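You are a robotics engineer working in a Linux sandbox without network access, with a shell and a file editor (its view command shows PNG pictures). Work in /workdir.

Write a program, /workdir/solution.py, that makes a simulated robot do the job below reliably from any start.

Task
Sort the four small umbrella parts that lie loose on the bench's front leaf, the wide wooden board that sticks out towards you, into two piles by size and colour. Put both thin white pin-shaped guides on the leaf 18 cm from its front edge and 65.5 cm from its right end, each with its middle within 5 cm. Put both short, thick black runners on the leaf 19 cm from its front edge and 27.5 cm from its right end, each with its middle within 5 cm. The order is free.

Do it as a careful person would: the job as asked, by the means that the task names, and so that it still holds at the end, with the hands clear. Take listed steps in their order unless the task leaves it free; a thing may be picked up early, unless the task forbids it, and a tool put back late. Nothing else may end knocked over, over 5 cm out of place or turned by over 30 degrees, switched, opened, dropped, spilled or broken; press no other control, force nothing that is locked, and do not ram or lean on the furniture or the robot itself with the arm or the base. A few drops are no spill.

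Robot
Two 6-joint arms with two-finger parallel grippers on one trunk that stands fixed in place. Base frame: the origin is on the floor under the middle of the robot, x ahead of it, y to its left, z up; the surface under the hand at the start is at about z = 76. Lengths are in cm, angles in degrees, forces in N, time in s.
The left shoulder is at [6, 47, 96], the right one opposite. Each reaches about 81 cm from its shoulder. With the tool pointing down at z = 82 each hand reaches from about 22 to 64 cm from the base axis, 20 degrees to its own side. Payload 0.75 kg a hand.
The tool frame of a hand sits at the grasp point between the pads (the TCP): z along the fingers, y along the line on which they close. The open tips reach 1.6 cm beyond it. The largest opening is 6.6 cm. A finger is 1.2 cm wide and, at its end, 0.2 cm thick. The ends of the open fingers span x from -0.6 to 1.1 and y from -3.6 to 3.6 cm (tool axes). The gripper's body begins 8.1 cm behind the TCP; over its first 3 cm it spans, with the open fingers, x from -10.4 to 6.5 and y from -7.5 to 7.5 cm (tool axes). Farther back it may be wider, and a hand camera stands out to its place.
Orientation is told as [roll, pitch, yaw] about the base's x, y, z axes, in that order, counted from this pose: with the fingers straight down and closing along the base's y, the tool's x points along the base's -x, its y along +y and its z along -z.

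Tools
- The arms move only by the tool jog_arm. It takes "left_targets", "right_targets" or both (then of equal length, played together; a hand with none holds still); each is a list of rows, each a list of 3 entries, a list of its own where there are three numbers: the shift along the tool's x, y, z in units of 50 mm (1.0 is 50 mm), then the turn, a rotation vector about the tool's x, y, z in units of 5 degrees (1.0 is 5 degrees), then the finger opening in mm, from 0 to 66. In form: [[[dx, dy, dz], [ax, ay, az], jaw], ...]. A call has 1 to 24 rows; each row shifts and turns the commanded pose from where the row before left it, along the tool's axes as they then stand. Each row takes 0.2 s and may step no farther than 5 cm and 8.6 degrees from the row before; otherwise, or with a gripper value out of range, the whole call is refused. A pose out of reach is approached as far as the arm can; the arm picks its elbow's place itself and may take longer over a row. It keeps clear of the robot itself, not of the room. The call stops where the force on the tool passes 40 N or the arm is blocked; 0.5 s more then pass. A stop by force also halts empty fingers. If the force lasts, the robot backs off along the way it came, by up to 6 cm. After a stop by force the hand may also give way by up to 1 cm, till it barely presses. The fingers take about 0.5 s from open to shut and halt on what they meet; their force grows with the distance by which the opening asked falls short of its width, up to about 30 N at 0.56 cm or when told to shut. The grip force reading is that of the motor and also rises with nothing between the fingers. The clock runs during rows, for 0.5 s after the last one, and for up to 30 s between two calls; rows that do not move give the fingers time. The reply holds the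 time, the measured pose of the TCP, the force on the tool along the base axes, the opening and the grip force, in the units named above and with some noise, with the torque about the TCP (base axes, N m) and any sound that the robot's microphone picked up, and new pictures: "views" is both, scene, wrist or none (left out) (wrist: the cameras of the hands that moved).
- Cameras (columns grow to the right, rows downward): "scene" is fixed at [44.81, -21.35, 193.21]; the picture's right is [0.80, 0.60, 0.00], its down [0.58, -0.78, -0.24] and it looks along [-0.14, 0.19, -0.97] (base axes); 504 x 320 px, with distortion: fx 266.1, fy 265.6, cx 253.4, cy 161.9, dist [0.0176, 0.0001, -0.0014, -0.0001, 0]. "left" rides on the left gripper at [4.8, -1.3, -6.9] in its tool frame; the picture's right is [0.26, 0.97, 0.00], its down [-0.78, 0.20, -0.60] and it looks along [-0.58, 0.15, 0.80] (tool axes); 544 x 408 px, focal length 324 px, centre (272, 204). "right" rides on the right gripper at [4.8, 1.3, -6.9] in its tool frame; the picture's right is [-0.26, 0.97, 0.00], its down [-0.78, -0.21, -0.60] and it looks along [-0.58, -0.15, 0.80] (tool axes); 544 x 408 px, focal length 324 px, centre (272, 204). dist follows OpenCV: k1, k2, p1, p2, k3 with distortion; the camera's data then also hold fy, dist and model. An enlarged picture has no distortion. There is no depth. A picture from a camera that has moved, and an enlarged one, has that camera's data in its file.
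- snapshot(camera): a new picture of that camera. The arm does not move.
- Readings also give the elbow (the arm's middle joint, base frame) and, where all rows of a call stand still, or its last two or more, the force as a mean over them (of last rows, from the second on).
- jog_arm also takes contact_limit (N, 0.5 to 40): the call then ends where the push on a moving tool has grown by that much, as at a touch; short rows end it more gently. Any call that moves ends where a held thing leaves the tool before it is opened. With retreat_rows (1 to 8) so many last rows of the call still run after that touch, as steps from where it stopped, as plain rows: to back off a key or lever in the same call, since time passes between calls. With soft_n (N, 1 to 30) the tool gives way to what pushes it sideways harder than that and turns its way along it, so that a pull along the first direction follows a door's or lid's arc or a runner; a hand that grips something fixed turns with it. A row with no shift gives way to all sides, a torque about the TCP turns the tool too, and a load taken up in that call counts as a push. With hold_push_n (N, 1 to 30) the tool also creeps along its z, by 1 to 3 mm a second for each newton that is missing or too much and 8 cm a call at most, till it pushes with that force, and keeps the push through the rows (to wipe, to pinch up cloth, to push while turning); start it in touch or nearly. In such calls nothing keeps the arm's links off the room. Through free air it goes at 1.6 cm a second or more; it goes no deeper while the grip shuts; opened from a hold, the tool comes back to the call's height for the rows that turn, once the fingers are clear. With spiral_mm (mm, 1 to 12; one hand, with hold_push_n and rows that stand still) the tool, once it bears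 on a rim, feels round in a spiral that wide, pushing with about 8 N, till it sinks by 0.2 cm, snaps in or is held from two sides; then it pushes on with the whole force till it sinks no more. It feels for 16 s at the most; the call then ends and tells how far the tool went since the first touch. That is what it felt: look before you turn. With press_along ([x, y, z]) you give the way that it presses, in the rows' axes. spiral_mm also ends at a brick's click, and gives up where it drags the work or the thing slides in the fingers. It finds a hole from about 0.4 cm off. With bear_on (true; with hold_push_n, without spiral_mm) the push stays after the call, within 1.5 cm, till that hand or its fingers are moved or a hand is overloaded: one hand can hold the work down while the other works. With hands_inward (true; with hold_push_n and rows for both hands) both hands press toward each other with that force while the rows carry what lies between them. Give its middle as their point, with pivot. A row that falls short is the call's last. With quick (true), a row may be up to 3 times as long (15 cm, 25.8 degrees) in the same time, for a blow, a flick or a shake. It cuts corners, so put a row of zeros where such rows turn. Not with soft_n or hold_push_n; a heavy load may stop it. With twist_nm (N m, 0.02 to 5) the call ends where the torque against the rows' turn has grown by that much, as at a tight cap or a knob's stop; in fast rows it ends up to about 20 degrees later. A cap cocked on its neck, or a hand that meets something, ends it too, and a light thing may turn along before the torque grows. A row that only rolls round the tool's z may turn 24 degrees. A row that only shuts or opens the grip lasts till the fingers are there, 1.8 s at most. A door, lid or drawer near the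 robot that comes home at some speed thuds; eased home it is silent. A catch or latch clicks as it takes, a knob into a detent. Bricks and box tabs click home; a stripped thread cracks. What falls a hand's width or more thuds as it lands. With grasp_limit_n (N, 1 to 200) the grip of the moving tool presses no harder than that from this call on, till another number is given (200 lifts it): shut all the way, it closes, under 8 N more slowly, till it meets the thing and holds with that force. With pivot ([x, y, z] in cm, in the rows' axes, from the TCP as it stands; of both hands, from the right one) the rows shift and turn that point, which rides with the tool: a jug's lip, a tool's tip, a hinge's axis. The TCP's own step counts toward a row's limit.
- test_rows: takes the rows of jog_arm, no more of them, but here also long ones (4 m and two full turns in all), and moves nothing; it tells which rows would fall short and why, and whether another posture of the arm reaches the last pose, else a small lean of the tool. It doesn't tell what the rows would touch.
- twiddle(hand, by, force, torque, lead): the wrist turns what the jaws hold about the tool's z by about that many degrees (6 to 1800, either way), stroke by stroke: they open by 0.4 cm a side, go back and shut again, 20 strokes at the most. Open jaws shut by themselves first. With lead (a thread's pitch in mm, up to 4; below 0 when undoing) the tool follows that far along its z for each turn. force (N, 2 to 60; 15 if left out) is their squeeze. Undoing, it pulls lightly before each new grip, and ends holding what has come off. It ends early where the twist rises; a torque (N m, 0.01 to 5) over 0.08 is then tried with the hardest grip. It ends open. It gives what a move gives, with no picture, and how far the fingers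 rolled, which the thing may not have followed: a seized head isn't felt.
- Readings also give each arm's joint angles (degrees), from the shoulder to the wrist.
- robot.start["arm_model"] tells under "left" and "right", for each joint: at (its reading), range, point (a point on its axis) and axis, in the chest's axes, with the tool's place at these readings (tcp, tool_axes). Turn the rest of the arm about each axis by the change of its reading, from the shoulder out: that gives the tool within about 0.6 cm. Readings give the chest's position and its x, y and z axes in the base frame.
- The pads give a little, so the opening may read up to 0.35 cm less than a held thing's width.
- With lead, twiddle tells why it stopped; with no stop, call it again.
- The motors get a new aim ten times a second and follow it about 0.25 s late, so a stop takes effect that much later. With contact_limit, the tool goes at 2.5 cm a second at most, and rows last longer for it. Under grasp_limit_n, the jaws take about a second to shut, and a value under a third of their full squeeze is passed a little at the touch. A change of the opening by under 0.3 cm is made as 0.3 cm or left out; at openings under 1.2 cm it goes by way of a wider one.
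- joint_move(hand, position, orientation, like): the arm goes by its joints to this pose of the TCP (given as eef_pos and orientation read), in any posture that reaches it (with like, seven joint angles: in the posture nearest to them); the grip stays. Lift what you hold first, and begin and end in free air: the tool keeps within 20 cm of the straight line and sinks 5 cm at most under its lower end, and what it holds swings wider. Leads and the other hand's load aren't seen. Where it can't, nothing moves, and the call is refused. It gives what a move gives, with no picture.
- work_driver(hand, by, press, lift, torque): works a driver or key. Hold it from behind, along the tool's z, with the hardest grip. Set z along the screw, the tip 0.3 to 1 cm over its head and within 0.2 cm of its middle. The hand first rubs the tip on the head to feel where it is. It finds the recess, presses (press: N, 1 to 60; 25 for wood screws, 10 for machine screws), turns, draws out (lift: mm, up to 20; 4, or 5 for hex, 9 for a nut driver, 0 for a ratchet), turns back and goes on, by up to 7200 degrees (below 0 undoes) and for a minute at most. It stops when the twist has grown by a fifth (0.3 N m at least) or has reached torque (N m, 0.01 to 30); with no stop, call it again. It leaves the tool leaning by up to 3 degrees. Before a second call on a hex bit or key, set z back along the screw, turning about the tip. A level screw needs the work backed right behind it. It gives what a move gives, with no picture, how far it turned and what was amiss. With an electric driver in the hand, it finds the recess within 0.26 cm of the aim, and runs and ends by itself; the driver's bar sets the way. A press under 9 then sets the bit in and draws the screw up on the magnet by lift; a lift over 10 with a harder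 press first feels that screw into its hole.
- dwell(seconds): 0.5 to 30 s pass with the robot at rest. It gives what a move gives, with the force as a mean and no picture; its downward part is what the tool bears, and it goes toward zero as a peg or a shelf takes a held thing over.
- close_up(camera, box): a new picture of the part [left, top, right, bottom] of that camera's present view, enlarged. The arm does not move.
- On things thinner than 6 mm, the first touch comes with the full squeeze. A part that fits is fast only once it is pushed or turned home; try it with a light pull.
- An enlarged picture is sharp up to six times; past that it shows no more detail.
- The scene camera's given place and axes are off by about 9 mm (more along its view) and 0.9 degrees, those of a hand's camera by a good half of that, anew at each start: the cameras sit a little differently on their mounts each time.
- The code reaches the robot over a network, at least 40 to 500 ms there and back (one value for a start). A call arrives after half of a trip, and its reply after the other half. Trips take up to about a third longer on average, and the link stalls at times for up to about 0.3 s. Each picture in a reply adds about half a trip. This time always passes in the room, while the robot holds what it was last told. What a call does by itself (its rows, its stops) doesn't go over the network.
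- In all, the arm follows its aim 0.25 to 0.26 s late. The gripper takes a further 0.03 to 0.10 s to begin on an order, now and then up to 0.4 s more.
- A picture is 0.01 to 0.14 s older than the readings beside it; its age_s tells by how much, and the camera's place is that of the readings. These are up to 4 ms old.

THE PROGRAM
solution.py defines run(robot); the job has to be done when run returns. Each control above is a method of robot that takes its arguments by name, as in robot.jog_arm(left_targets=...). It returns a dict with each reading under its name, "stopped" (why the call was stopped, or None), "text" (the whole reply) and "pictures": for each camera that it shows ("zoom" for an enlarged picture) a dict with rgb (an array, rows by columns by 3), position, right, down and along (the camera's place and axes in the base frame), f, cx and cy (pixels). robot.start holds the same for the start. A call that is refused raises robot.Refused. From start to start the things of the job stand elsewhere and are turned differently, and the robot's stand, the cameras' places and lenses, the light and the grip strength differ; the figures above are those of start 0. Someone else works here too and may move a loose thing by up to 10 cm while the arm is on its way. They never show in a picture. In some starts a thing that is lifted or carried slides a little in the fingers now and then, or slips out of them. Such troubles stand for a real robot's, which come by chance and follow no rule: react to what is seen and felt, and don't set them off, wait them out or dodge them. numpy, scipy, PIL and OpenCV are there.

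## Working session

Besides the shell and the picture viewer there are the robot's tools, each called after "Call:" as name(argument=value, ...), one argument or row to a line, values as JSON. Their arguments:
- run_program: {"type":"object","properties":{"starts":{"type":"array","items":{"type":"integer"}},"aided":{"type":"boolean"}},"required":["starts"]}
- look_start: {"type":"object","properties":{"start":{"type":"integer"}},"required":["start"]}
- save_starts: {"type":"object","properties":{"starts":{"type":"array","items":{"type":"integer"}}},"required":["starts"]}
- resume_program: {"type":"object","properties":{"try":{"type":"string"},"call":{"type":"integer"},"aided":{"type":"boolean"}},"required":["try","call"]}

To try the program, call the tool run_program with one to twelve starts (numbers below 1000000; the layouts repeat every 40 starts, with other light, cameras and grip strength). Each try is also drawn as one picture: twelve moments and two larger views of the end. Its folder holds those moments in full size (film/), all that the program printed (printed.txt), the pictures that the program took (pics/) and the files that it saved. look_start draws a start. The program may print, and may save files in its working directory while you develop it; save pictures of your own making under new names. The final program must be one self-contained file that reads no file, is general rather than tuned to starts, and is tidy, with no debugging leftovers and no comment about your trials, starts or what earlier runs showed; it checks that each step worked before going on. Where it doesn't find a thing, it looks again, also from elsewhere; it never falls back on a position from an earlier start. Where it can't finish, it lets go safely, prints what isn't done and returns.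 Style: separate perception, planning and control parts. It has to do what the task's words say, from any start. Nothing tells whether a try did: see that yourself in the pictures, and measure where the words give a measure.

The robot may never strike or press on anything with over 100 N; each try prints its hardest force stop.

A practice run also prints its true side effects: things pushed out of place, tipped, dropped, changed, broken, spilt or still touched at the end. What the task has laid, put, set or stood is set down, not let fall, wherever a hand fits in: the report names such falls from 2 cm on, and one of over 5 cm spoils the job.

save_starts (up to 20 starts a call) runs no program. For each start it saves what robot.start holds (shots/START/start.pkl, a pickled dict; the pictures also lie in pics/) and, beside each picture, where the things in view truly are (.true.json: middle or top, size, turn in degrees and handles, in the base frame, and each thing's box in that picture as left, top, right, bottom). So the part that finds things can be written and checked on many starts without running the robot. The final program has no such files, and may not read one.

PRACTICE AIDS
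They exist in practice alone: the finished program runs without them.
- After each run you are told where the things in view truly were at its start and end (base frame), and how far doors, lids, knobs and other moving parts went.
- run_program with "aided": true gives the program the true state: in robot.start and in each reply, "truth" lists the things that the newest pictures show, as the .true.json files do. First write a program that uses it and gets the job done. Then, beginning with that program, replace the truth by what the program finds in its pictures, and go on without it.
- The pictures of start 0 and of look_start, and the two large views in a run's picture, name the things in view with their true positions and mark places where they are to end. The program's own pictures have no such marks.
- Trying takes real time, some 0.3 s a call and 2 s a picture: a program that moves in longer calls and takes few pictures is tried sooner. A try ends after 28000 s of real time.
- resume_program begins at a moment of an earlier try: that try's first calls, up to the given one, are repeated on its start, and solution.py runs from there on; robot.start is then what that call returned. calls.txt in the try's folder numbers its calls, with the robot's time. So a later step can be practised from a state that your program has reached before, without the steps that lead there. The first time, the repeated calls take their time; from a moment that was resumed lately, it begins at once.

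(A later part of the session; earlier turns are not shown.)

View /workdir/dev/m.png

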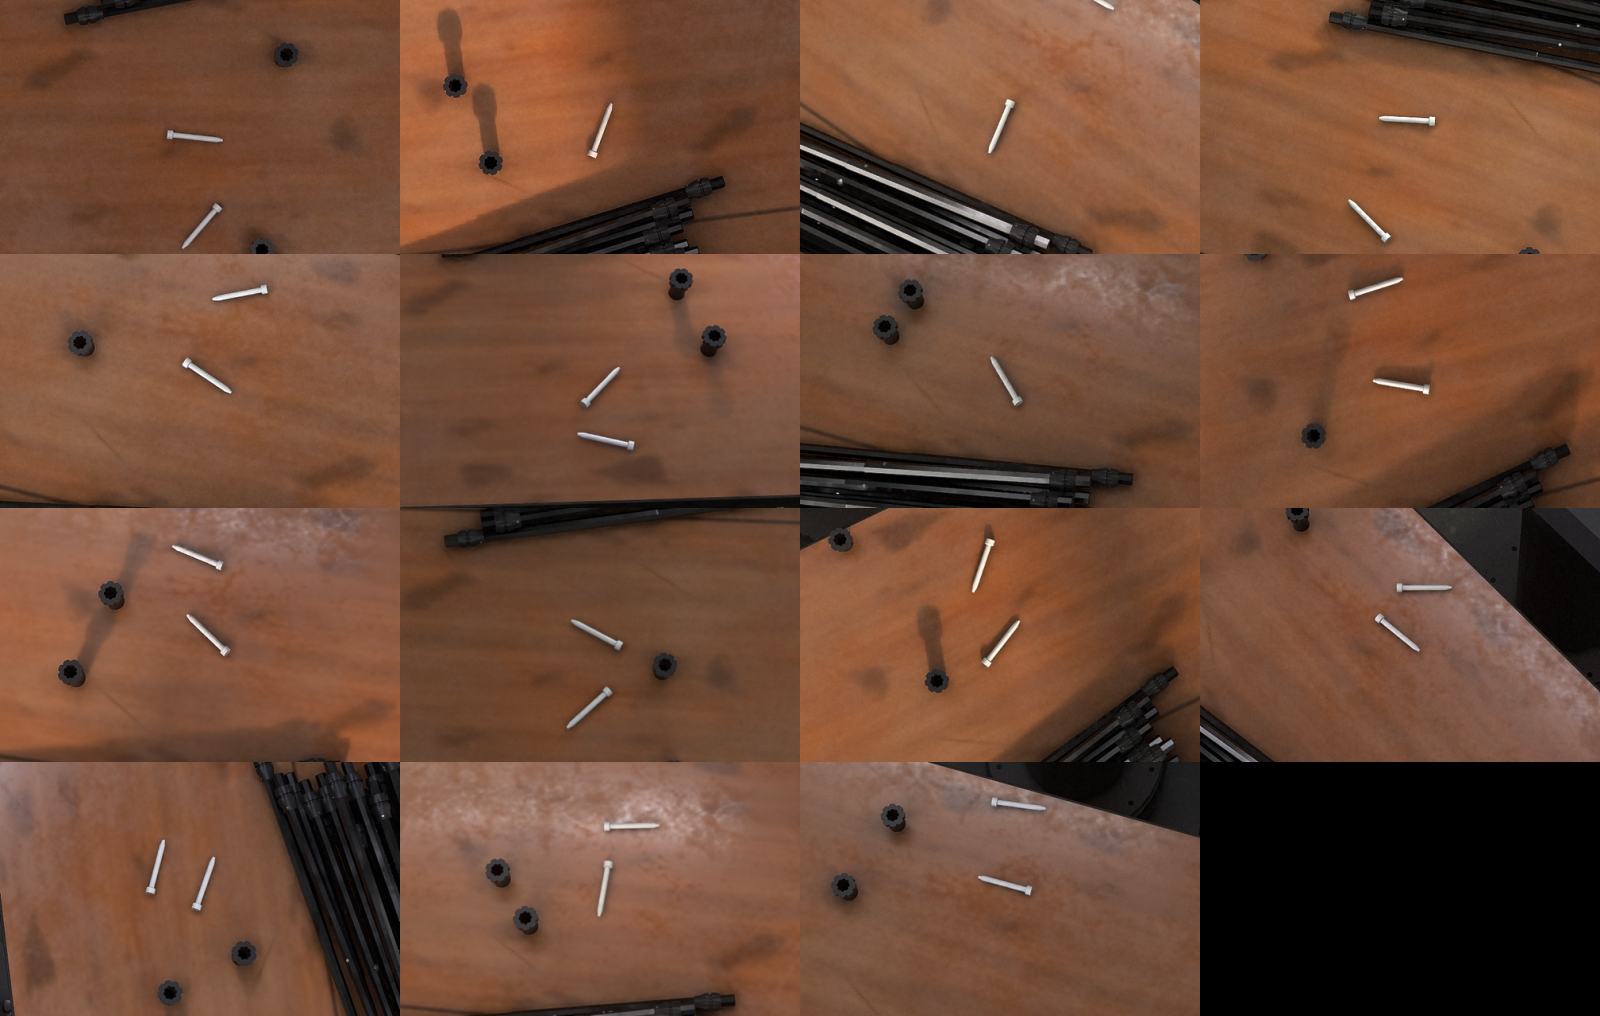

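View /workdir/dev/m2.png

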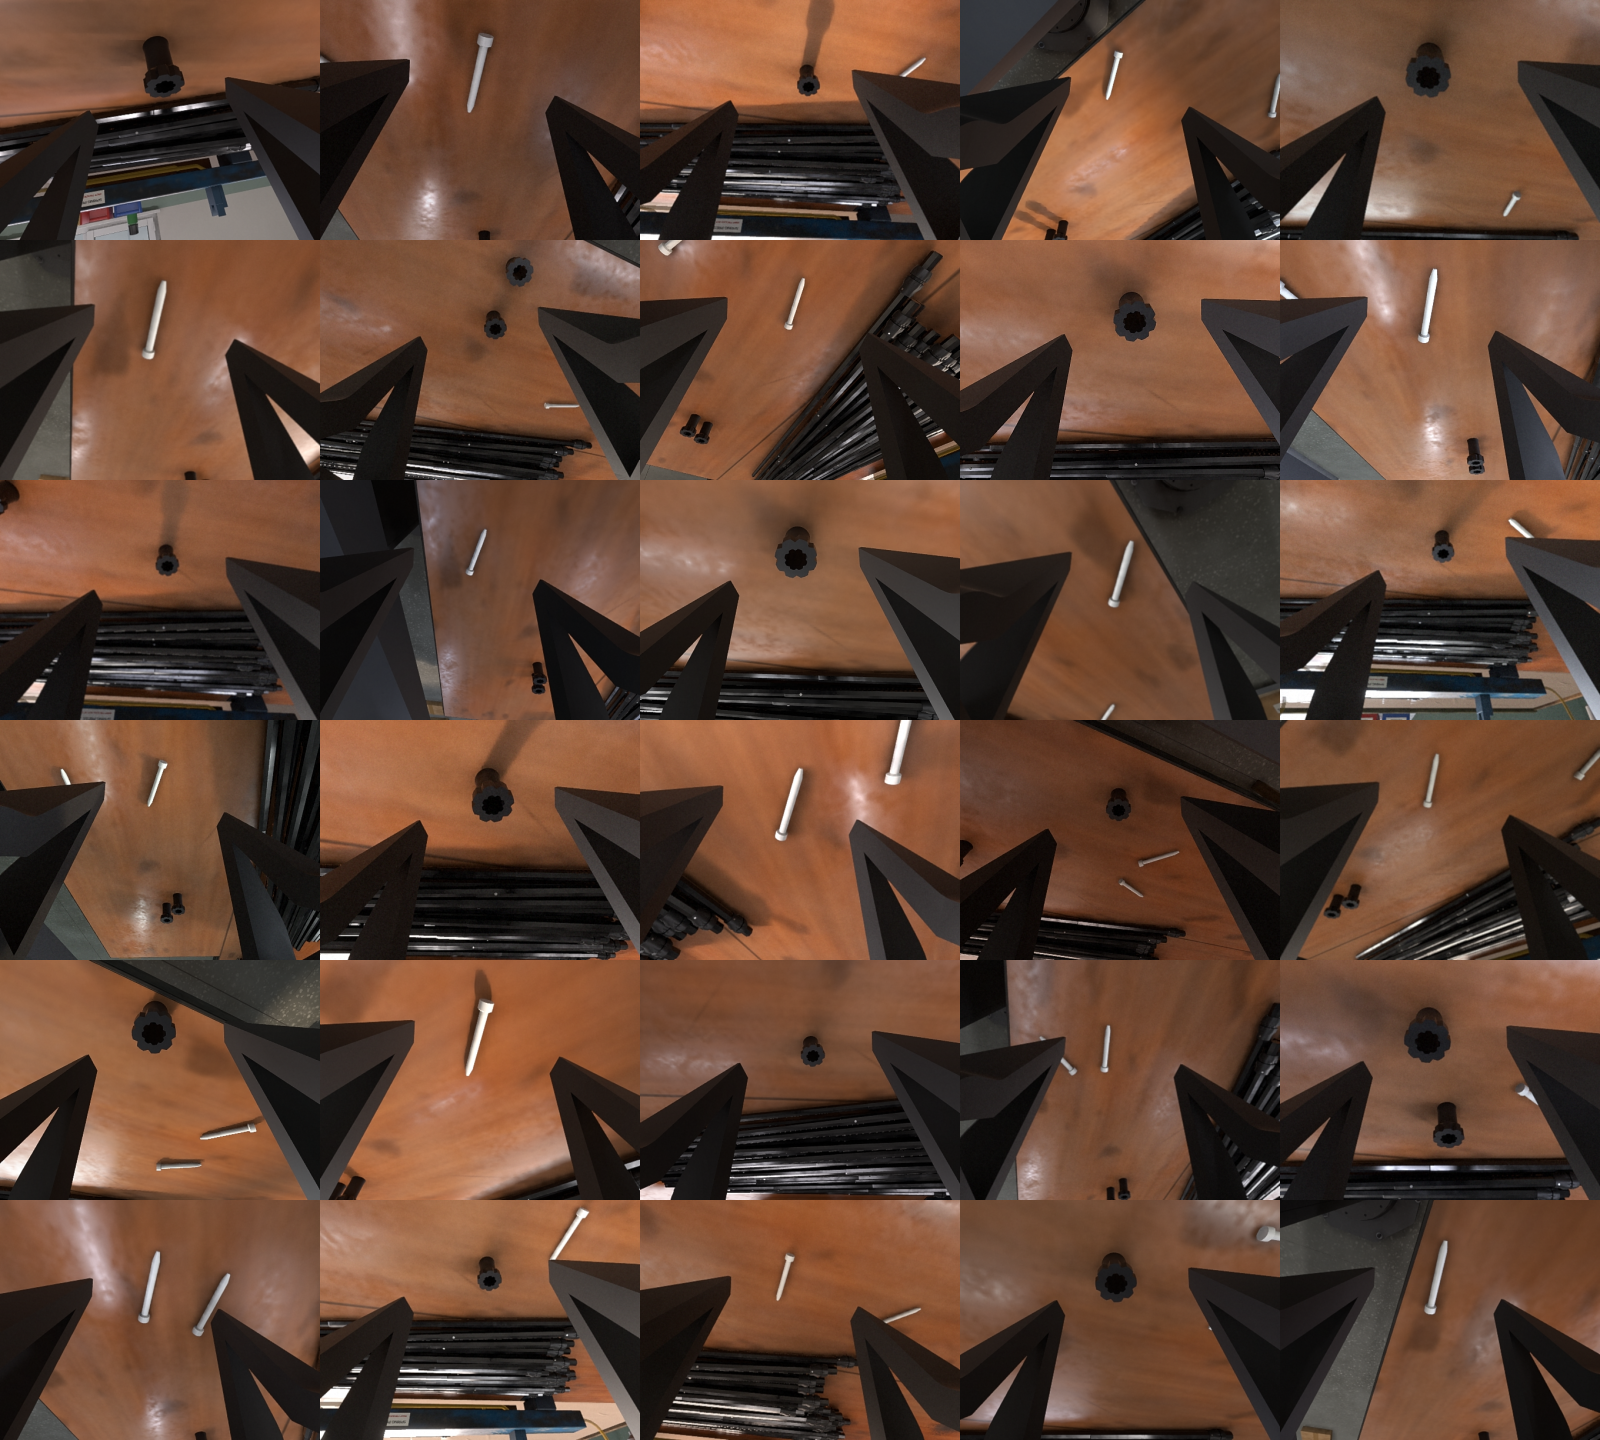

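```bash
cd /workdir/dev && ls -la . src && cat src/a_head.py src/b_camera.py
```

```text
.:
total 59092
drwxr-xr-x 3 agent agent     4096 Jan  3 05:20 .
drwxr-xr-x 7 agent agent     4096 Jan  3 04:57 ..
-rw-r--r-- 1 agent agent     2748 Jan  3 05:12 aided_job.py
-rw-r--r-- 1 agent agent     1798 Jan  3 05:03 an2.py
-rw-r--r-- 1 agent agent     1062 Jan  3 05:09 an3.py
-rw-r--r-- 1 agent agent      521 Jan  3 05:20 data.py
-rw-r--r-- 1 agent agent     1046 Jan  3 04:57 e1.py
-rw-r--r-- 1 agent agent      913 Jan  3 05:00 e2.py
-rw-r--r-- 1 agent agent     1702 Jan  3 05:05 e3.py
-rw-r--r-- 1 agent agent 46182038 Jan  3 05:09 fing.pkl
-rw-r--r-- 1 agent agent     1238 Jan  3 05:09 fing.py
-rw-r--r-- 1 agent agent     2784 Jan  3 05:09 fing2.py
-rw-r--r-- 1 agent agent     1677 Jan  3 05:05 lib0.py
-rw-r--r-- 1 agent agent      844 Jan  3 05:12 logwrap.py
-rw-r--r-- 1 agent agent  1754637 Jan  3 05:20 m.png
-rw-r--r-- 1 agent agent  2833334 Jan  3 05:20 m2.png
-rw-r--r-- 1 agent agent      516 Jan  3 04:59 mont.py
-rw-r--r-- 1 agent agent  2929346 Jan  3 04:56 sc0.png
-rw-r--r-- 1 agent agent  2973691 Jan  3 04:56 sc12.png
-rw-r--r-- 1 agent agent   929437 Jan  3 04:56 sc18.png
-rw-r--r-- 1 agent agent  2827309 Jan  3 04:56 sc6.png
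-rw-r--r-- 1 agent agent      525 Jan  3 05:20 show.py
drwxr-xr-x 2 agent agent     4096 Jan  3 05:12 src
-rw-r--r-- 1 agent agent      828 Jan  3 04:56 tab.py

src:
total 48
drwxr-xr-x 2 agent agent 4096 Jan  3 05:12 .
drwxr-xr-x 3 agent agent 4096 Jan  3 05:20 ..
-rw-r--r-- 1 agent agent 5190 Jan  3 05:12 a_head.py
-rw-r--r-- 1 agent agent 6444 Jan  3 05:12 b_camera.py
-rw-r--r-- 1 agent agent 8267 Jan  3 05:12 d_plan.py
-rw-r--r-- 1 agent agent 9560 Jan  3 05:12 e_ctrl.py
"""Sort the loose umbrella parts on the bench's front leaf into two piles.

The scene camera finds the leaf's edges and the parts. A hand camera then finds
one part relative to the fingers, the hand carries it to its pile and sets it down
by touch, and the scene camera checks the result. This repeats till all are in place.

Lengths are in cm and angles in degrees, in the base frame unless said otherwise.
"""
import itertools
from dataclasses import dataclass, replace
from typing import Optional

import cv2
import numpy as np
from scipy import ndimage
from scipy.optimize import least_squares, minimize
from scipy.spatial import cKDTree
from scipy.spatial.transform import Rotation

# ======================================================================================
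# The job, its parts and the robot
# ======================================================================================

GUIDE, RUNNER = "guide", "runner"
PARTS_PER_PILE = 2
PILE_ON_LEAF = {GUIDE: (18.0, 65.5), RUNNER: (19.0, 27.5)}  # from front edge, right end
PILE_HAND = {GUIDE: "left", RUNNER: "right"}
PILE_SPREAD = {GUIDE: 1.6, RUNNER: 2.0}  # how far from a pile's middle its parts go
PILE_RADIUS = {GUIDE: 3.4, RUNNER: 3.8}  # the 5 cm allowed, less the error of measuring

BENCH_Z = 76.0
CLUTTER_HEIGHT = 5.0  # of the stock that lies behind the leaf

# A part is a row of cylinders: (from, to) along its axis from its middle, and radius.
PROFILE = {GUIDE: ((-2.8, 2.35, 0.25), (2.35, 2.8, 0.4)),
           RUNNER: ((-1.6, 0.5, 0.75), (0.5, 1.6, 1.03))}
GUIDE_LENGTH, GUIDE_WIDTH, RUNNER_LENGTH = 5.6, 0.5, 3.2

TOOL_DOWN = np.diag([-1.0, 1.0, -1.0])
UP = np.array([0.0, 0.0, 1.0])
WIDE_OPEN = 6.6
TIP_Z = 1.6  # fingertips along the tool's z
PAD_X = 0.28  # middle of the pads along the tool's x
DECK_FRONT, DECK_TOP = 18.5, 83.5  # the robot's own deck, which carries the arms


class Setback(Exception):
    """A step did not work; the leaf has to be looked at anew."""


@dataclass(eq=False)
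class Part:
    """A part on the bench. Its heading points to its thick end; None if it stands."""
    kind: str
    xy: np.ndarray
    heading: Optional[float]
    score: float = 1.0
    seen_by_hand: bool = False

    @property
    def stands(self):
        return self.heading is None

    @property
    def axis(self):
        return UP if self.stands else np.append(direction(self.heading), 0.0)

    @property
    def middle(self):
        lying_height = np.mean([radius for _, _, radius in PROFILE[self.kind]])
        return np.append(self.xy, BENCH_Z + (RUNNER_LENGTH / 2 if self.stands else lying_height))

    def shifted(self, shift):
        return replace(self, xy=self.xy + shift)

    def cylinders(self, rings=2, corners=16):
        """Points on the surface, one array for each of the part's cylinders."""
        side = np.array([1.0, 0.0, 0.0]) if self.stands else UP
        angle = np.linspace(0, 2 * np.pi, corners, endpoint=False)[:, None]
        circle = np.cos(angle) * side + np.sin(angle) * np.cross(self.axis, side)
        middle, axis = self.middle, self.axis
        return [np.vstack([middle + at * axis + radius * circle
                           for at in np.linspace(begin, end, rings)])
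                for begin, end, radius in PROFILE[self.kind]]

    def surface(self):
        return np.vstack(self.cylinders(rings=8, corners=10))


@dataclass(eq=False)
class Pose:
    """A tool frame: the TCP's position and the tool's axes as columns."""
    position: np.ndarray
    axes: np.ndarray

    def to_base(self, points):
        return self.position + np.asarray(points) @ self.axes.T

    def to_tool(self, points):
        return (np.asarray(points) - self.position) @ self.axes

    def raised(self, height):
        return Pose(self.position + height * UP, self.axes)

    def towards(self, other, share):
        turn = rotation(share * rotation_vector(other.axes @ self.axes.T))
        return Pose(self.position + share * (other.position - self.position), turn @ self.axes)


def direction(heading):
    return np.array([np.cos(np.radians(heading)), np.sin(np.radians(heading))])


def heading_of(vector):
    return float(np.degrees(np.arctan2(vector[1], vector[0])))


def wrapped(angle, period=360.0):
    return (angle + period / 2) % period - period / 2


def distance(a, b):
    return float(np.linalg.norm(np.subtract(a, b)))


def rotation(vector):
    return Rotation.from_rotvec(vector, degrees=True).as_matrix()


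def rotation_vector(matrix):
    return Rotation.from_matrix(matrix).as_rotvec(degrees=True)


def tool_axes(roll_pitch_yaw):
    return Rotation.from_euler("xyz", roll_pitch_yaw, degrees=True).as_matrix() @ TOOL_DOWN


def finger_section(side, opening, back):
    """Corners of a finger's cross-section, this far back from its tip, in the tool frame.

    The order is: outer and inner one on the camera's side, inner and outer one opposite.
    """
    near, far = 0.78 + 0.2 * back, -0.19 - 0.36 * back
    inner, outer = opening / 2 + 0.1 * back, opening / 2 + 0.2 + 0.45 * back
    corners = [(near, outer), (near, inner), (far, inner), (far, outer)]
    return np.array([(x, side * y, TIP_Z - back) for x, y in corners])


# ======================================================================================
# Perception
# ======================================================================================

@dataclass(eq=False)
class View:
    """A picture with its camera; axes holds right, down and along as columns."""
    rgb: np.ndarray
    position: np.ndarray
    axes: np.ndarray
    focal: np.ndarray
    centre: np.ndarray
    dist: np.ndarray
    hidden: Optional[np.ndarray] = None  # pixels that the fingers cover

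    @classmethod
    def of(cls, picture):
        dist = picture.get("dist")
        return cls(rgb=np.asarray(picture["rgb"]),
                   position=np.array(picture["position"], float),
                   axes=np.column_stack([picture[name] for name in ("right", "down", "along")]),
                   focal=np.array([picture["f"], picture.get("fy") or picture["f"]]),
                   centre=np.array([picture["cx"], picture["cy"]]) - 0.5,
                   dist=np.zeros(5) if dist is None else np.array(dist, float))

    @property
    def size(self):
        return np.array(self.rgb.shape[1::-1])

    def project(self, points):
        local = (np.asarray(points) - self.position) @ self.axes
        depth = np.maximum(local[..., 2], 0.1)
        x, y = local[..., 0] / depth, local[..., 1] / depth
        if self.dist.any():
            k1, k2, p1, p2, k3 = self.dist
            r2 = x * x + y * y
            radial = 1 + r2 * (k1 + r2 * (k2 + r2 * k3))
            x, y = (x * radial + 2 * p1 * x * y + p2 * (r2 + 2 * x * x),
                    y * radial + 2 * p2 * x * y + p1 * (r2 + 2 * y * y))
        return np.stack([x, y], axis=-1) * self.focal + self.centre

    def shows(self, xy, margin=0.0):
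        """Whether the bench is in the picture this far all round a place."""
        ring = [np.append(xy + margin * direction(angle), BENCH_Z) for angle in range(0, 360, 45)]
        pixels = self.project(ring)
        return bool(np.all((pixels >= 0) & (pixels <= self.size - 1)))


class TopView:
    """A picture laid onto a square of a level plane; rows run along x, columns along y."""

    def __init__(self, view, middle, reach, cell, height=0.0):
        self.cell = cell
        self.origin = np.asarray(middle, float) - reach
        count = int(2 * reach / cell) + 1
        self.places = self.origin + cell * np.moveaxis(np.indices((count, count)), 0, -1)
        level = np.full((count, count, 1), BENCH_Z + height)
        pixels = view.project(np.concatenate([self.places, level], axis=-1)).astype(np.float32)
        smooth = cv2.GaussianBlur(view.rgb.astype(np.float32), (0, 0), 0.7)
        self.rgb = cv2.remap(smooth, pixels, None, cv2.INTER_LINEAR)
        shown = np.ones(view.rgb.shape[:2], np.float32)
        if view.hidden is not None:
            shown[view.hidden] = 0
        self.shown = cv2.remap(shown, pixels, None, cv2.INTER_LINEAR) > 0.99

    def disc(self, diameter):
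        size = 2 * int(round(diameter / self.cell / 2)) + 1
        return cv2.getStructuringElement(cv2.MORPH_ELLIPSE, (size, size))

    def opened(self, mask, diameter):
        return cv2.morphologyEx(mask.astype(np.uint8), cv2.MORPH_OPEN, self.disc(diameter)) > 0

    def closed(self, mask, diameter):
        return cv2.morphologyEx(mask.astype(np.uint8), cv2.MORPH_CLOSE, self.disc(diameter)) > 0


def redness(rgb):
    """About 0.4 for the wood, lit or shaded, and 0 for anything grey."""
    return (rgb[..., 0] - rgb[..., 1]) / (rgb[..., 0] + 15.0)


# ---- The leaf ------------------------------------------------------------------------

@dataclass(eq=False)
class Leaf:
    """The leaf's front right corner, its axes (rows: backwards, leftwards), and the
    places on the bench that other things take up."""
    corner: np.ndarray
    axes: np.ndarray
    clutter: np.ndarray

    def place(self, from_front, from_right):
        return self.corner + np.array([from_front, from_right]) @ self.axes

    def measure(self, xy):
        return (xy - self.corner) @ self.axes.T

    def pile(self, kind):
        return self.place(*PILE_ON_LEAF[kind])


def densest(values, width):
    """Mask of the largest group of values that lie within this width."""
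    ordered = np.sort(values)
    counts = np.searchsorted(ordered, ordered + width) - np.arange(len(ordered))
    low = ordered[np.argmax(counts)]
    return (values >= low) & (values <= low + width)


def find_leaf(view):
    """The leaf in a whole scene picture, or None if its edges don't show well enough."""
    top = TopView(view, middle=(60.0, 0.0), reach=90.0, cell=0.25)
    red = redness(top.rgb) * top.shown
    if np.count_nonzero(red > 0.2) * top.cell ** 2 < 1000:
        return None
    wood_red = np.median(red[red > 0.2])
    labels, _ = ndimage.label(top.closed(top.opened(red > 0.55 * wood_red, 1.0), 1.0))
    wood = labels == 1 + np.argmax(np.bincount(labels.ravel())[1:])
    inside = ndimage.binary_erosion(top.shown, iterations=4)

    columns = np.flatnonzero(wood.any(axis=0))
    cells = wood.argmax(axis=0)[columns], columns
    front = top.places[cells][inside[cells]]
    if len(front) * top.cell < 40:
        return None
    groups = [densest(front @ direction(angle), 0.8) for angle in np.arange(-30, 30, 0.25)]
    front = front[max(groups, key=np.count_nonzero)]
    slope = np.polyfit(front[:, 1], front[:, 0], 1)[0]
    turn = -np.degrees(np.arctan(slope))
    axes = np.array([direction(turn), direction(turn + 90)])
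    front_at = np.median(front @ axes[0])

    rows = np.flatnonzero(wood.any(axis=1))
    cells = rows, wood.argmax(axis=1)[rows]
    end = top.places[cells][inside[cells]] @ axes.T
    end = end[(end[:, 0] > front_at + 1.5) & (end[:, 0] < front_at + 25), 1]
    if len(front) * top.cell < 40 or len(end) * top.cell < 8:
        return None
    end = end[densest(end, 0.8)]
    if len(end) * top.cell < 8:
        return None
    corner = np.array([front_at, end.mean()]) @ axes - top.cell / 2

    on_bench = np.all((top.places - corner) @ axes.T > 1.5, axis=-1) & top.shown
    dark = (red < 0.55 * wood_red) & (top.rgb[..., 0] < 0.6 * np.median(top.rgb[wood, 0]))
    labels, _ = ndimage.label(top.opened(top.closed(dark & on_bench, 0.5), 0.5))
    large = np.bincount(labels.ravel()) * top.cell ** 2 > 25
    clutter = ndimage.binary_fill_holes(top.closed(large[labels] & (labels > 0), 2.0))
    return Leaf(corner, axes, top.places[::2, ::2][clutter[::2, ::2]])
```

```bash
cd /workdir/dev && cat src/d_plan.py src/e_ctrl.py
```

```text
# ======================================================================================
# Planning
# ======================================================================================

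WRIST_TO_TCP = 20.0
EASY_REACH, FULL_REACH = 57.5, 59.7  # shoulder to wrist: for planning, and at the most
MAX_WRIST_TURN = 115.0  # from the line shoulder to hand
ROOM_WANTED = 1.5  # between the hand and other things
PASSING_HEIGHT = RUNNER_LENGTH + 1.1  # clears a standing runner
CARRY_HEIGHT = 2.5


def hand_points(opening):
    """Points on the fingers and on the underside of the gripper, in the tool frame."""
    sections = [finger_section(side, opening, back)
                for side in (-1, 1) for back in (0.0, 0.7, 1.5, 2.3, 3.2, 4.2, 5.5)]
    middles = [(section + np.roll(section, 1, axis=0)) / 2 for section in sections]
    rail = itertools.product((-3.0, 3.0), (-7.5, -4.0, 4.0, 7.5), (-8.1,))
    bracket = itertools.product((-10.4, -7.0), (-3.5, 0.0, 3.5), (-8.1,))
    camera = itertools.product((4.0, 6.5), (-3.0, 0.0, 3.0), (-6.5,))
    return np.vstack(sections + middles + [list(rail), list(bracket), list(camera)])


class Obstacles:
    """What a hand has to keep clear of: other parts, the clutter and the robot's deck."""

    def __init__(self, parts, clutter):
        self.parts = cKDTree(np.vstack([part.surface() for part in parts])) if parts else None
        self.clutter = cKDTree(clutter) if len(clutter) else None

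    def room(self, points):
        """The least distance of these points from any obstacle."""
        gaps = [np.maximum(points[:, 0] - DECK_FRONT, points[:, 2] - DECK_TOP)]
        if self.parts is not None:
            gaps.append(self.parts.query(points)[0])
        if self.clutter is not None:
            beside = self.clutter.query(points[:, :2], distance_upper_bound=10.0)[0]
            gaps.append(np.maximum(beside, points[:, 2] - BENCH_Z - CLUTTER_HEIGHT))
        return float(min(gap.min() for gap in gaps))

    def crowding(self, points, wanted=ROOM_WANTED):
        """A cost that grows as the points get less room than wanted."""
        return 150.0 * max(0.0, 1.0 - self.room(points) / wanted) ** 2


@dataclass(eq=False)
class Grasp:
    """A way to hold a part: the tool's roll, pitch and yaw over it."""
    part: Part
    roll: float
    pitch: float
    yaw: float
    cost: float = 0.0

    @property
    def opening(self):
        return 2.4 if self.part.kind == GUIDE else 4.0

    @property
    def widths(self):
        """The least and the greatest opening that means the part is held."""
        return (0.15, 0.95) if self.part.kind == GUIDE else (1.0, 2.5)

    def pose(self):
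        """The tool's pose: a guide's middle between the tips, a runner's crown between the pads."""
        part = self.part
        if part.kind == GUIDE:
            along_part, along_tool = 0.0, 1.25
        else:
            along_part, along_tool = (1.0, 0.3) if part.stands else (0.8, 0.7)
        axes = tool_axes([self.roll, self.pitch, self.yaw])
        return Pose(part.middle + along_part * part.axis - axes @ [PAD_X, 0.0, along_tool], axes)

    def over(self, height, stand_back=0.0):
        """The pose drawn back along the tool till the wide open tips are this high."""
        pose = self.pose()
        lowest = pose.to_base(hand_points(WIDE_OPEN))[:, 2].min()
        back = (BENCH_Z + height - lowest) / -pose.axes[2, 2]
        sideways = np.append(-stand_back * direction(self.yaw), 0.0)
        return Pose(pose.to_base([0.0, 0.0, -back]) + sideways, pose.axes)

    def far_look(self):
        return self.over(12.0, stand_back=4.0)

    def near_look(self):
        return self.over(PASSING_HEIGHT + 0.3, stand_back=0.0 if self.part.stands else 1.5)

    def entry(self):
        return self.over(PASSING_HEIGHT)

    def on(self, part):
        """The same grasp on the part as it has now been seen."""
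        turn = 0.0 if part.stands else wrapped(part.heading - self.part.heading, 180.0)
        return replace(self, part=part, yaw=self.yaw + turn)


def stretch(shoulder, pose):
    return distance(pose.to_base([0.0, 0.0, -WRIST_TO_TCP]), shoulder)


def body_clears_bench(pose):
    points = hand_points(0.0)
    return pose.to_base(points[points[:, 2] < -6])[:, 2].min() > BENCH_Z + 2.2


def cheapest(options, extra_cost):
    """The option with the least sum of its own cost and an extra cost, which may be infinite."""
    best = None
    for option in sorted(options, key=lambda option: option.cost):
        if best is not None and option.cost >= best.cost:
            break
        total = option.cost + extra_cost(option)
        if total < (np.inf if best is None else best.cost):
            best = replace(option, cost=total)
    return best


def plan_grasp(shoulder, part, obstacles):
    """The most upright grasp that is in reach and has room, or None.

    Far parts need a leaning tool; a guide may also be taken a little askew, as the
    fingers turn it into line.
    """
    outward = heading_of(part.xy - shoulder[:2])
    if part.stands:
        yaws = [(outward + turn, 0.0) for turn in range(-110, 111, 10)]
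        rolls = (0,)
    else:
        skews = (0, -12, 12, -24, 24) if part.kind == GUIDE else (0, -12, 12)
        yaws = [(part.heading + flip + skew, skew) for flip in (0, 180) for skew in skews]
        rolls = range(-20, 21, 4)
    options = [Grasp(part, roll, pitch, wrapped(yaw),
                     cost=0.4 * abs(pitch) + 0.02 * pitch ** 2 + abs(roll) + 0.1 * roll ** 2
                     + 0.9 * abs(skew) + 0.06 * abs(wrapped(yaw - 0.6 * outward)))
               for (yaw, skew), pitch, roll in itertools.product(yaws, range(-44, 29, 4), rolls)
               if abs(wrapped(yaw - outward)) <= MAX_WRIST_TURN]

    def extra_cost(grasp):
        pose = grasp.pose()
        if (stretch(shoulder, pose) > EASY_REACH or not body_clears_bench(pose)
                or stretch(shoulder, grasp.far_look()) > FULL_REACH - 0.7):
            return np.inf
        return obstacles.crowding(pose.to_base(hand_points(grasp.opening)))

    return cheapest(options, extra_cost)


def plan_release(shoulder, grasp, middle, obstacles, radius, spread=0.0, room=ROOM_WANTED):
    """How to set a held part down within a radius round a place, or None.

    With a spread, the part goes that far beyond the middle, so that the next one fits
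    beside it on the near side.
    """
    outward = heading_of(middle - shoulder[:2])
    onward = heading_of(middle - grasp.part.xy)
    steps = np.linspace(-radius, radius, 13)
    shifts = [np.array(shift) for shift in itertools.product(steps, steps)
              if np.hypot(*shift) <= radius]
    options = []
    for turn in range(-180, 181, 15):
        yaw = grasp.yaw + turn
        if abs(yaw - outward) > MAX_WRIST_TURN:
            continue
        part, wish = grasp.part, spread * direction(onward)
        if not part.stands:
            part = replace(part, heading=yaw + 180.0 * round((part.heading - grasp.yaw) / 180))
        if part.kind == GUIDE:
            wish = spread * direction(onward + wrapped(yaw + 90 - onward, 180.0))
        options += [Grasp(replace(part, xy=middle + shift), 0.0, grasp.pitch, yaw,
                          cost=8.0 * distance(shift, wish) + 0.03 * abs(turn)
                          + 0.04 * abs(yaw - outward))
                    for shift in shifts]

    def extra_cost(release):
        pose = release.pose()
        if stretch(shoulder, pose) > EASY_REACH:
            return np.inf
        hand = pose.to_base(hand_points(release.opening))
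        return obstacles.crowding(np.vstack([hand, release.part.surface()]), room)

    return cheapest(options, extra_cost)


def plan_carry_height(grasp, release, obstacles):
    """How high to lift the part: no higher than its straight way needs."""
    begin, end = grasp.pose(), release.pose()
    points = np.vstack([hand_points(grasp.widths[1]), begin.to_tool(grasp.part.surface())])
    way = [begin.towards(end, share).raised(CARRY_HEIGHT) for share in np.linspace(0, 1, 30)]
    rooms = [obstacles.room(pose.to_base(points)) for pose in way]
    enough = min(ROOM_WANTED, rooms[0] - 0.1, rooms[-1] - 0.1)
    return CARRY_HEIGHT if min(rooms) >= max(enough, 0.8) else PASSING_HEIGHT


# ======================================================================================
# Control
# ======================================================================================

JOINTS = [0, 1, 3, 4, 5, 6]  # the readings that belong to real joints
FAST, STEADY, SLOW = 3.0, 1.6, 0.6  # cm a row, on average
MAX_ROWS, MAX_ROW_SHIFT, MAX_ROW_TURN = 24, 4.9, 8.4


class Kinematics:
    """Joint angles to tool pose and back, from the robot's own arm model."""

    def __init__(self, model, chest):
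        self.angles = np.array(model["at"], float)[JOINTS]
        self.points = chest.to_base(model["point"])[JOINTS]
        self.axes = (np.array(model["axis"]) @ chest.axes.T)[JOINTS]
        axes = Rotation.from_matrix(chest.axes @ np.transpose(model["tool_axes"])).as_matrix()
        self.tool = Pose(chest.to_base(model["tcp"]), axes)
        self.shoulder = self.points[1]

    def _chain(self, angles):
        turn, shift, axes, points = np.eye(3), np.zeros(3), [], []
        steps = rotation(self.axes * (angles - self.angles)[:, None])
        for axis, point, step in zip(self.axes, self.points, steps):
            axes.append(turn @ axis)
            points.append(turn @ point + shift)
            turn, shift = turn @ step, shift + turn @ (point - step @ point)
        pose = Pose(turn @ self.tool.position + shift, turn @ self.tool.axes)
        return pose, np.array(axes), np.array(points)

    def pose(self, angles):
        return self._chain(angles)[0]

    def solve(self, goal, near):
        """The joint angles for a pose, in the posture of the given ones."""
        angles = np.array(near, float)
        for _ in range(30):
            pose, axes, points = self._chain(angles)
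            error = np.append(goal.position - pose.position,
                              rotation_vector(goal.axes @ pose.axes.T))
            if np.abs(error).max() < 0.002:
                return angles
            jacobian = np.hstack([np.radians(np.cross(axes, pose.position - points)), axes]).T
            step = np.linalg.lstsq(jacobian, error, rcond=1e-4)[0]
            angles += step * min(1.0, 8.0 / np.abs(step).max())
        raise Setback("a pose is out of reach")


class Arm:
    """One arm, moved along straight lines with its joints' friction made up for.

    A joint only moves once its command leads it by a certain angle. The command is
    therefore kept as the wanted joint angles plus a lead, which swings to the edge of
    the friction band in whichever way the joint has to go.
    """

    def __init__(self, robot, side):
        self.robot, self.side = robot, side
        start = robot.start
        chest = Pose(np.array(start["chest position"]), np.transpose(start["chest axes"]))
        self.kinematics = Kinematics(start["arm_model"][side], chest)
        self.shoulder = self.kinematics.shoulder
        self._read(start)
        self.wanted = self.angles
        self.lead = np.array([0.0, -0.4, -0.4, 0.0, 0.0, 0.0])
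        self.jaw = WIDE_OPEN

    def _read(self, reply):
        self.pose = Pose(np.array(reply[f"{self.side}_eef_pos"], float),
                         tool_axes(reply[f"{self.side}_orientation"]))
        self.opening = reply[f"{self.side}_opening"]
        self.angles = np.array(reply[f"{self.side}_joint angles"], float)[JOINTS]

    def _friction_band(self, pose):
        """The leads at which the joints slip; the shoulder's grow with its load."""
        extra_reach = distance(pose.position[:2], self.shoulder[:2]) - 50.0
        low = np.array([-0.17, -2.1 - 0.038 * extra_reach, -1.0, -0.15, -0.27, -0.17])
        high = np.array([0.17, 0.33 - 0.012 * extra_reach, 0.0, 0.15, 0.35, 0.17])
        return low, high

    def _rows(self, begin, end):
        """Rows of jog_arm that take the commanded pose from one pose to another."""
        turn = rotation_vector(begin.axes.T @ end.axes)
        shift = end.position - begin.position
        count = 1 + int(max(np.linalg.norm(shift) / MAX_ROW_SHIFT,
                            np.linalg.norm(turn) / MAX_ROW_TURN))
        return [[(shift @ begin.towards(end, index / count).axes / count / 5.0).tolist(),
                 (turn / count / 5.0).tolist(), 10.0 * self.jaw] for index in range(count)]

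    def _still_row(self, jaw):
        return [[0.0, 0.0, 0.0], [0.0, 0.0, 0.0], 10.0 * float(np.clip(jaw, 0.0, WIDE_OPEN))]

    def _play(self, rows, picture=False):
        """Run the rows and return the last reply; a stop is a setback."""
        for first in range(0, len(rows), MAX_ROWS):
            arguments = {f"{self.side}_targets": rows[first:first + MAX_ROWS]}
            if picture and first + MAX_ROWS >= len(rows):
                arguments["views"] = "wrist"
            try:
                reply = self.robot.jog_arm(**arguments)
                self._read(reply)
                trouble = reply["stopped"]
            except self.robot.Refused as refusal:
                trouble = f"refused: {refusal}"
            if trouble:
                self.wanted, self.lead = self.angles, np.zeros(6)
                raise Setback(f"the {self.side} arm stopped ({trouble})")
        return reply

    def _line(self, goal, pace):
        """Rows for a straight move that sets off and arrives gently."""
        begin = self.kinematics.pose(self.wanted)
        turn = np.linalg.norm(rotation_vector(goal.axes @ begin.axes.T))
        count = 2 + int(max(distance(begin.position, goal.position) / pace, turn / 5.0))
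        wanted, lead, rows = self.wanted, self.lead, []
        command = self.kinematics.pose(wanted + lead)
        for share in (1 - np.cos(np.linspace(0, np.pi, count + 1)[1:])) / 2:
            pose = begin.towards(goal, share)
            angles = self.kinematics.solve(pose, wanted)
            lead = np.clip(lead + 20.0 * (angles - wanted), *self._friction_band(pose))
            wanted, previous, command = angles, command, self.kinematics.pose(angles + lead)
            rows += self._rows(previous, command)
        self.wanted, self.lead = wanted, lead
        return rows

    def move(self, goal, pace=FAST, jaw=None, picture=False):
        """Move through free air; with picture, return what the hand camera then sees."""
        if stretch(self.shoulder, goal) > FULL_REACH:
            raise Setback("a pose is out of reach")
        self.jaw = self.jaw if jaw is None else jaw
        rows = self._line(goal, pace) + [self._still_row(self.jaw)] * (3 if picture else 1)
        reply = self._play(rows, picture)
        # A slipping joint that ends off its aim shows that its friction band lies elsewhere.
        low, high = self._friction_band(goal)
        slipping = np.isclose(self.lead, low, atol=0.02) | np.isclose(self.lead, high, atol=0.02)
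        self.lead = self.lead + np.where(slipping, 0.2, 1.0) * (self.wanted - self.angles)
        self.wanted = self.angles
        return reply["pictures"][self.side] if picture else None

    def move_exactly(self, goal, pace=STEADY, jaw=None, tolerance=0.2):
        for _ in range(3):
            self.move(goal, pace, jaw)
            if distance(self.pose.position[:2], goal.position[:2]) < tolerance:
                return

    def lower(self, goal, till_touch):
        """Go down to a pose, or from there on till the hand bears lightly on something.

        The joints are soft, so a few millimetres past the touch make a few newtons.
        Returns how far above the pose the hand came to rest.
        """
        self._play(self._line(goal, SLOW) + [self._still_row(self.jaw)])
        for depth in np.arange(0.3, 2.0, 0.3) if till_touch else ():
            height = self.pose.position[2]
            if height - goal.position[2] + depth > 1.1:
                break
            self._play(self._line(goal.raised(-depth), SLOW))
            if height - self.pose.position[2] < 0.1:
                break
        self.lead, self.wanted = self.lead + self.wanted - self.angles, self.angles
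        return self.pose.position[2] - goal.position[2]

    def ease(self):
        """Stop pressing: bring the command back to where friction alone holds the arm."""
        lead = np.mean(self._friction_band(self.pose), axis=0)
        rows = self._rows(self.kinematics.pose(self.wanted + self.lead),
                          self.kinematics.pose(self.angles + lead))
        self.wanted, self.lead = self.angles, lead
        self._play(rows)

    def set_jaw(self, jaw):
        """Open or shut the fingers slowly, with the arm at rest."""
        count = 1 + int(abs(jaw - self.opening) / 0.6)
        steps = np.linspace(self.opening, jaw, count + 1)[1:]
        self.jaw = jaw
        self._play([self._still_row(step) for step in [*steps, jaw]])


class SceneCamera:
    """The fixed camera over the bench."""
    CLOSE_UP_CELL = 0.08  # cm of bench to a pixel

    def __init__(self, robot):
        self.robot = robot
        self.whole = View.of(robot.start["pictures"]["scene"])

    def look(self):
        self.whole = View.of(self.robot.snapshot(camera="scene")["pictures"]["scene"])
        return self.whole

    def close_up(self, xy):
        whole, point = self.whole, np.append(xy, BENCH_Z)
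        cell = distance(point, whole.position) / whole.focal[0]
        size = np.round(whole.size / np.clip(cell / self.CLOSE_UP_CELL, 1.5, 6.0))
        corner = np.clip(np.round(whole.project(point) - size / 2), 0, whole.size - size)
        box = [int(value) for value in (*corner, *(corner + size))]
        return View.of(self.robot.close_up(camera="scene", box=box)["pictures"]["zoom"])
```

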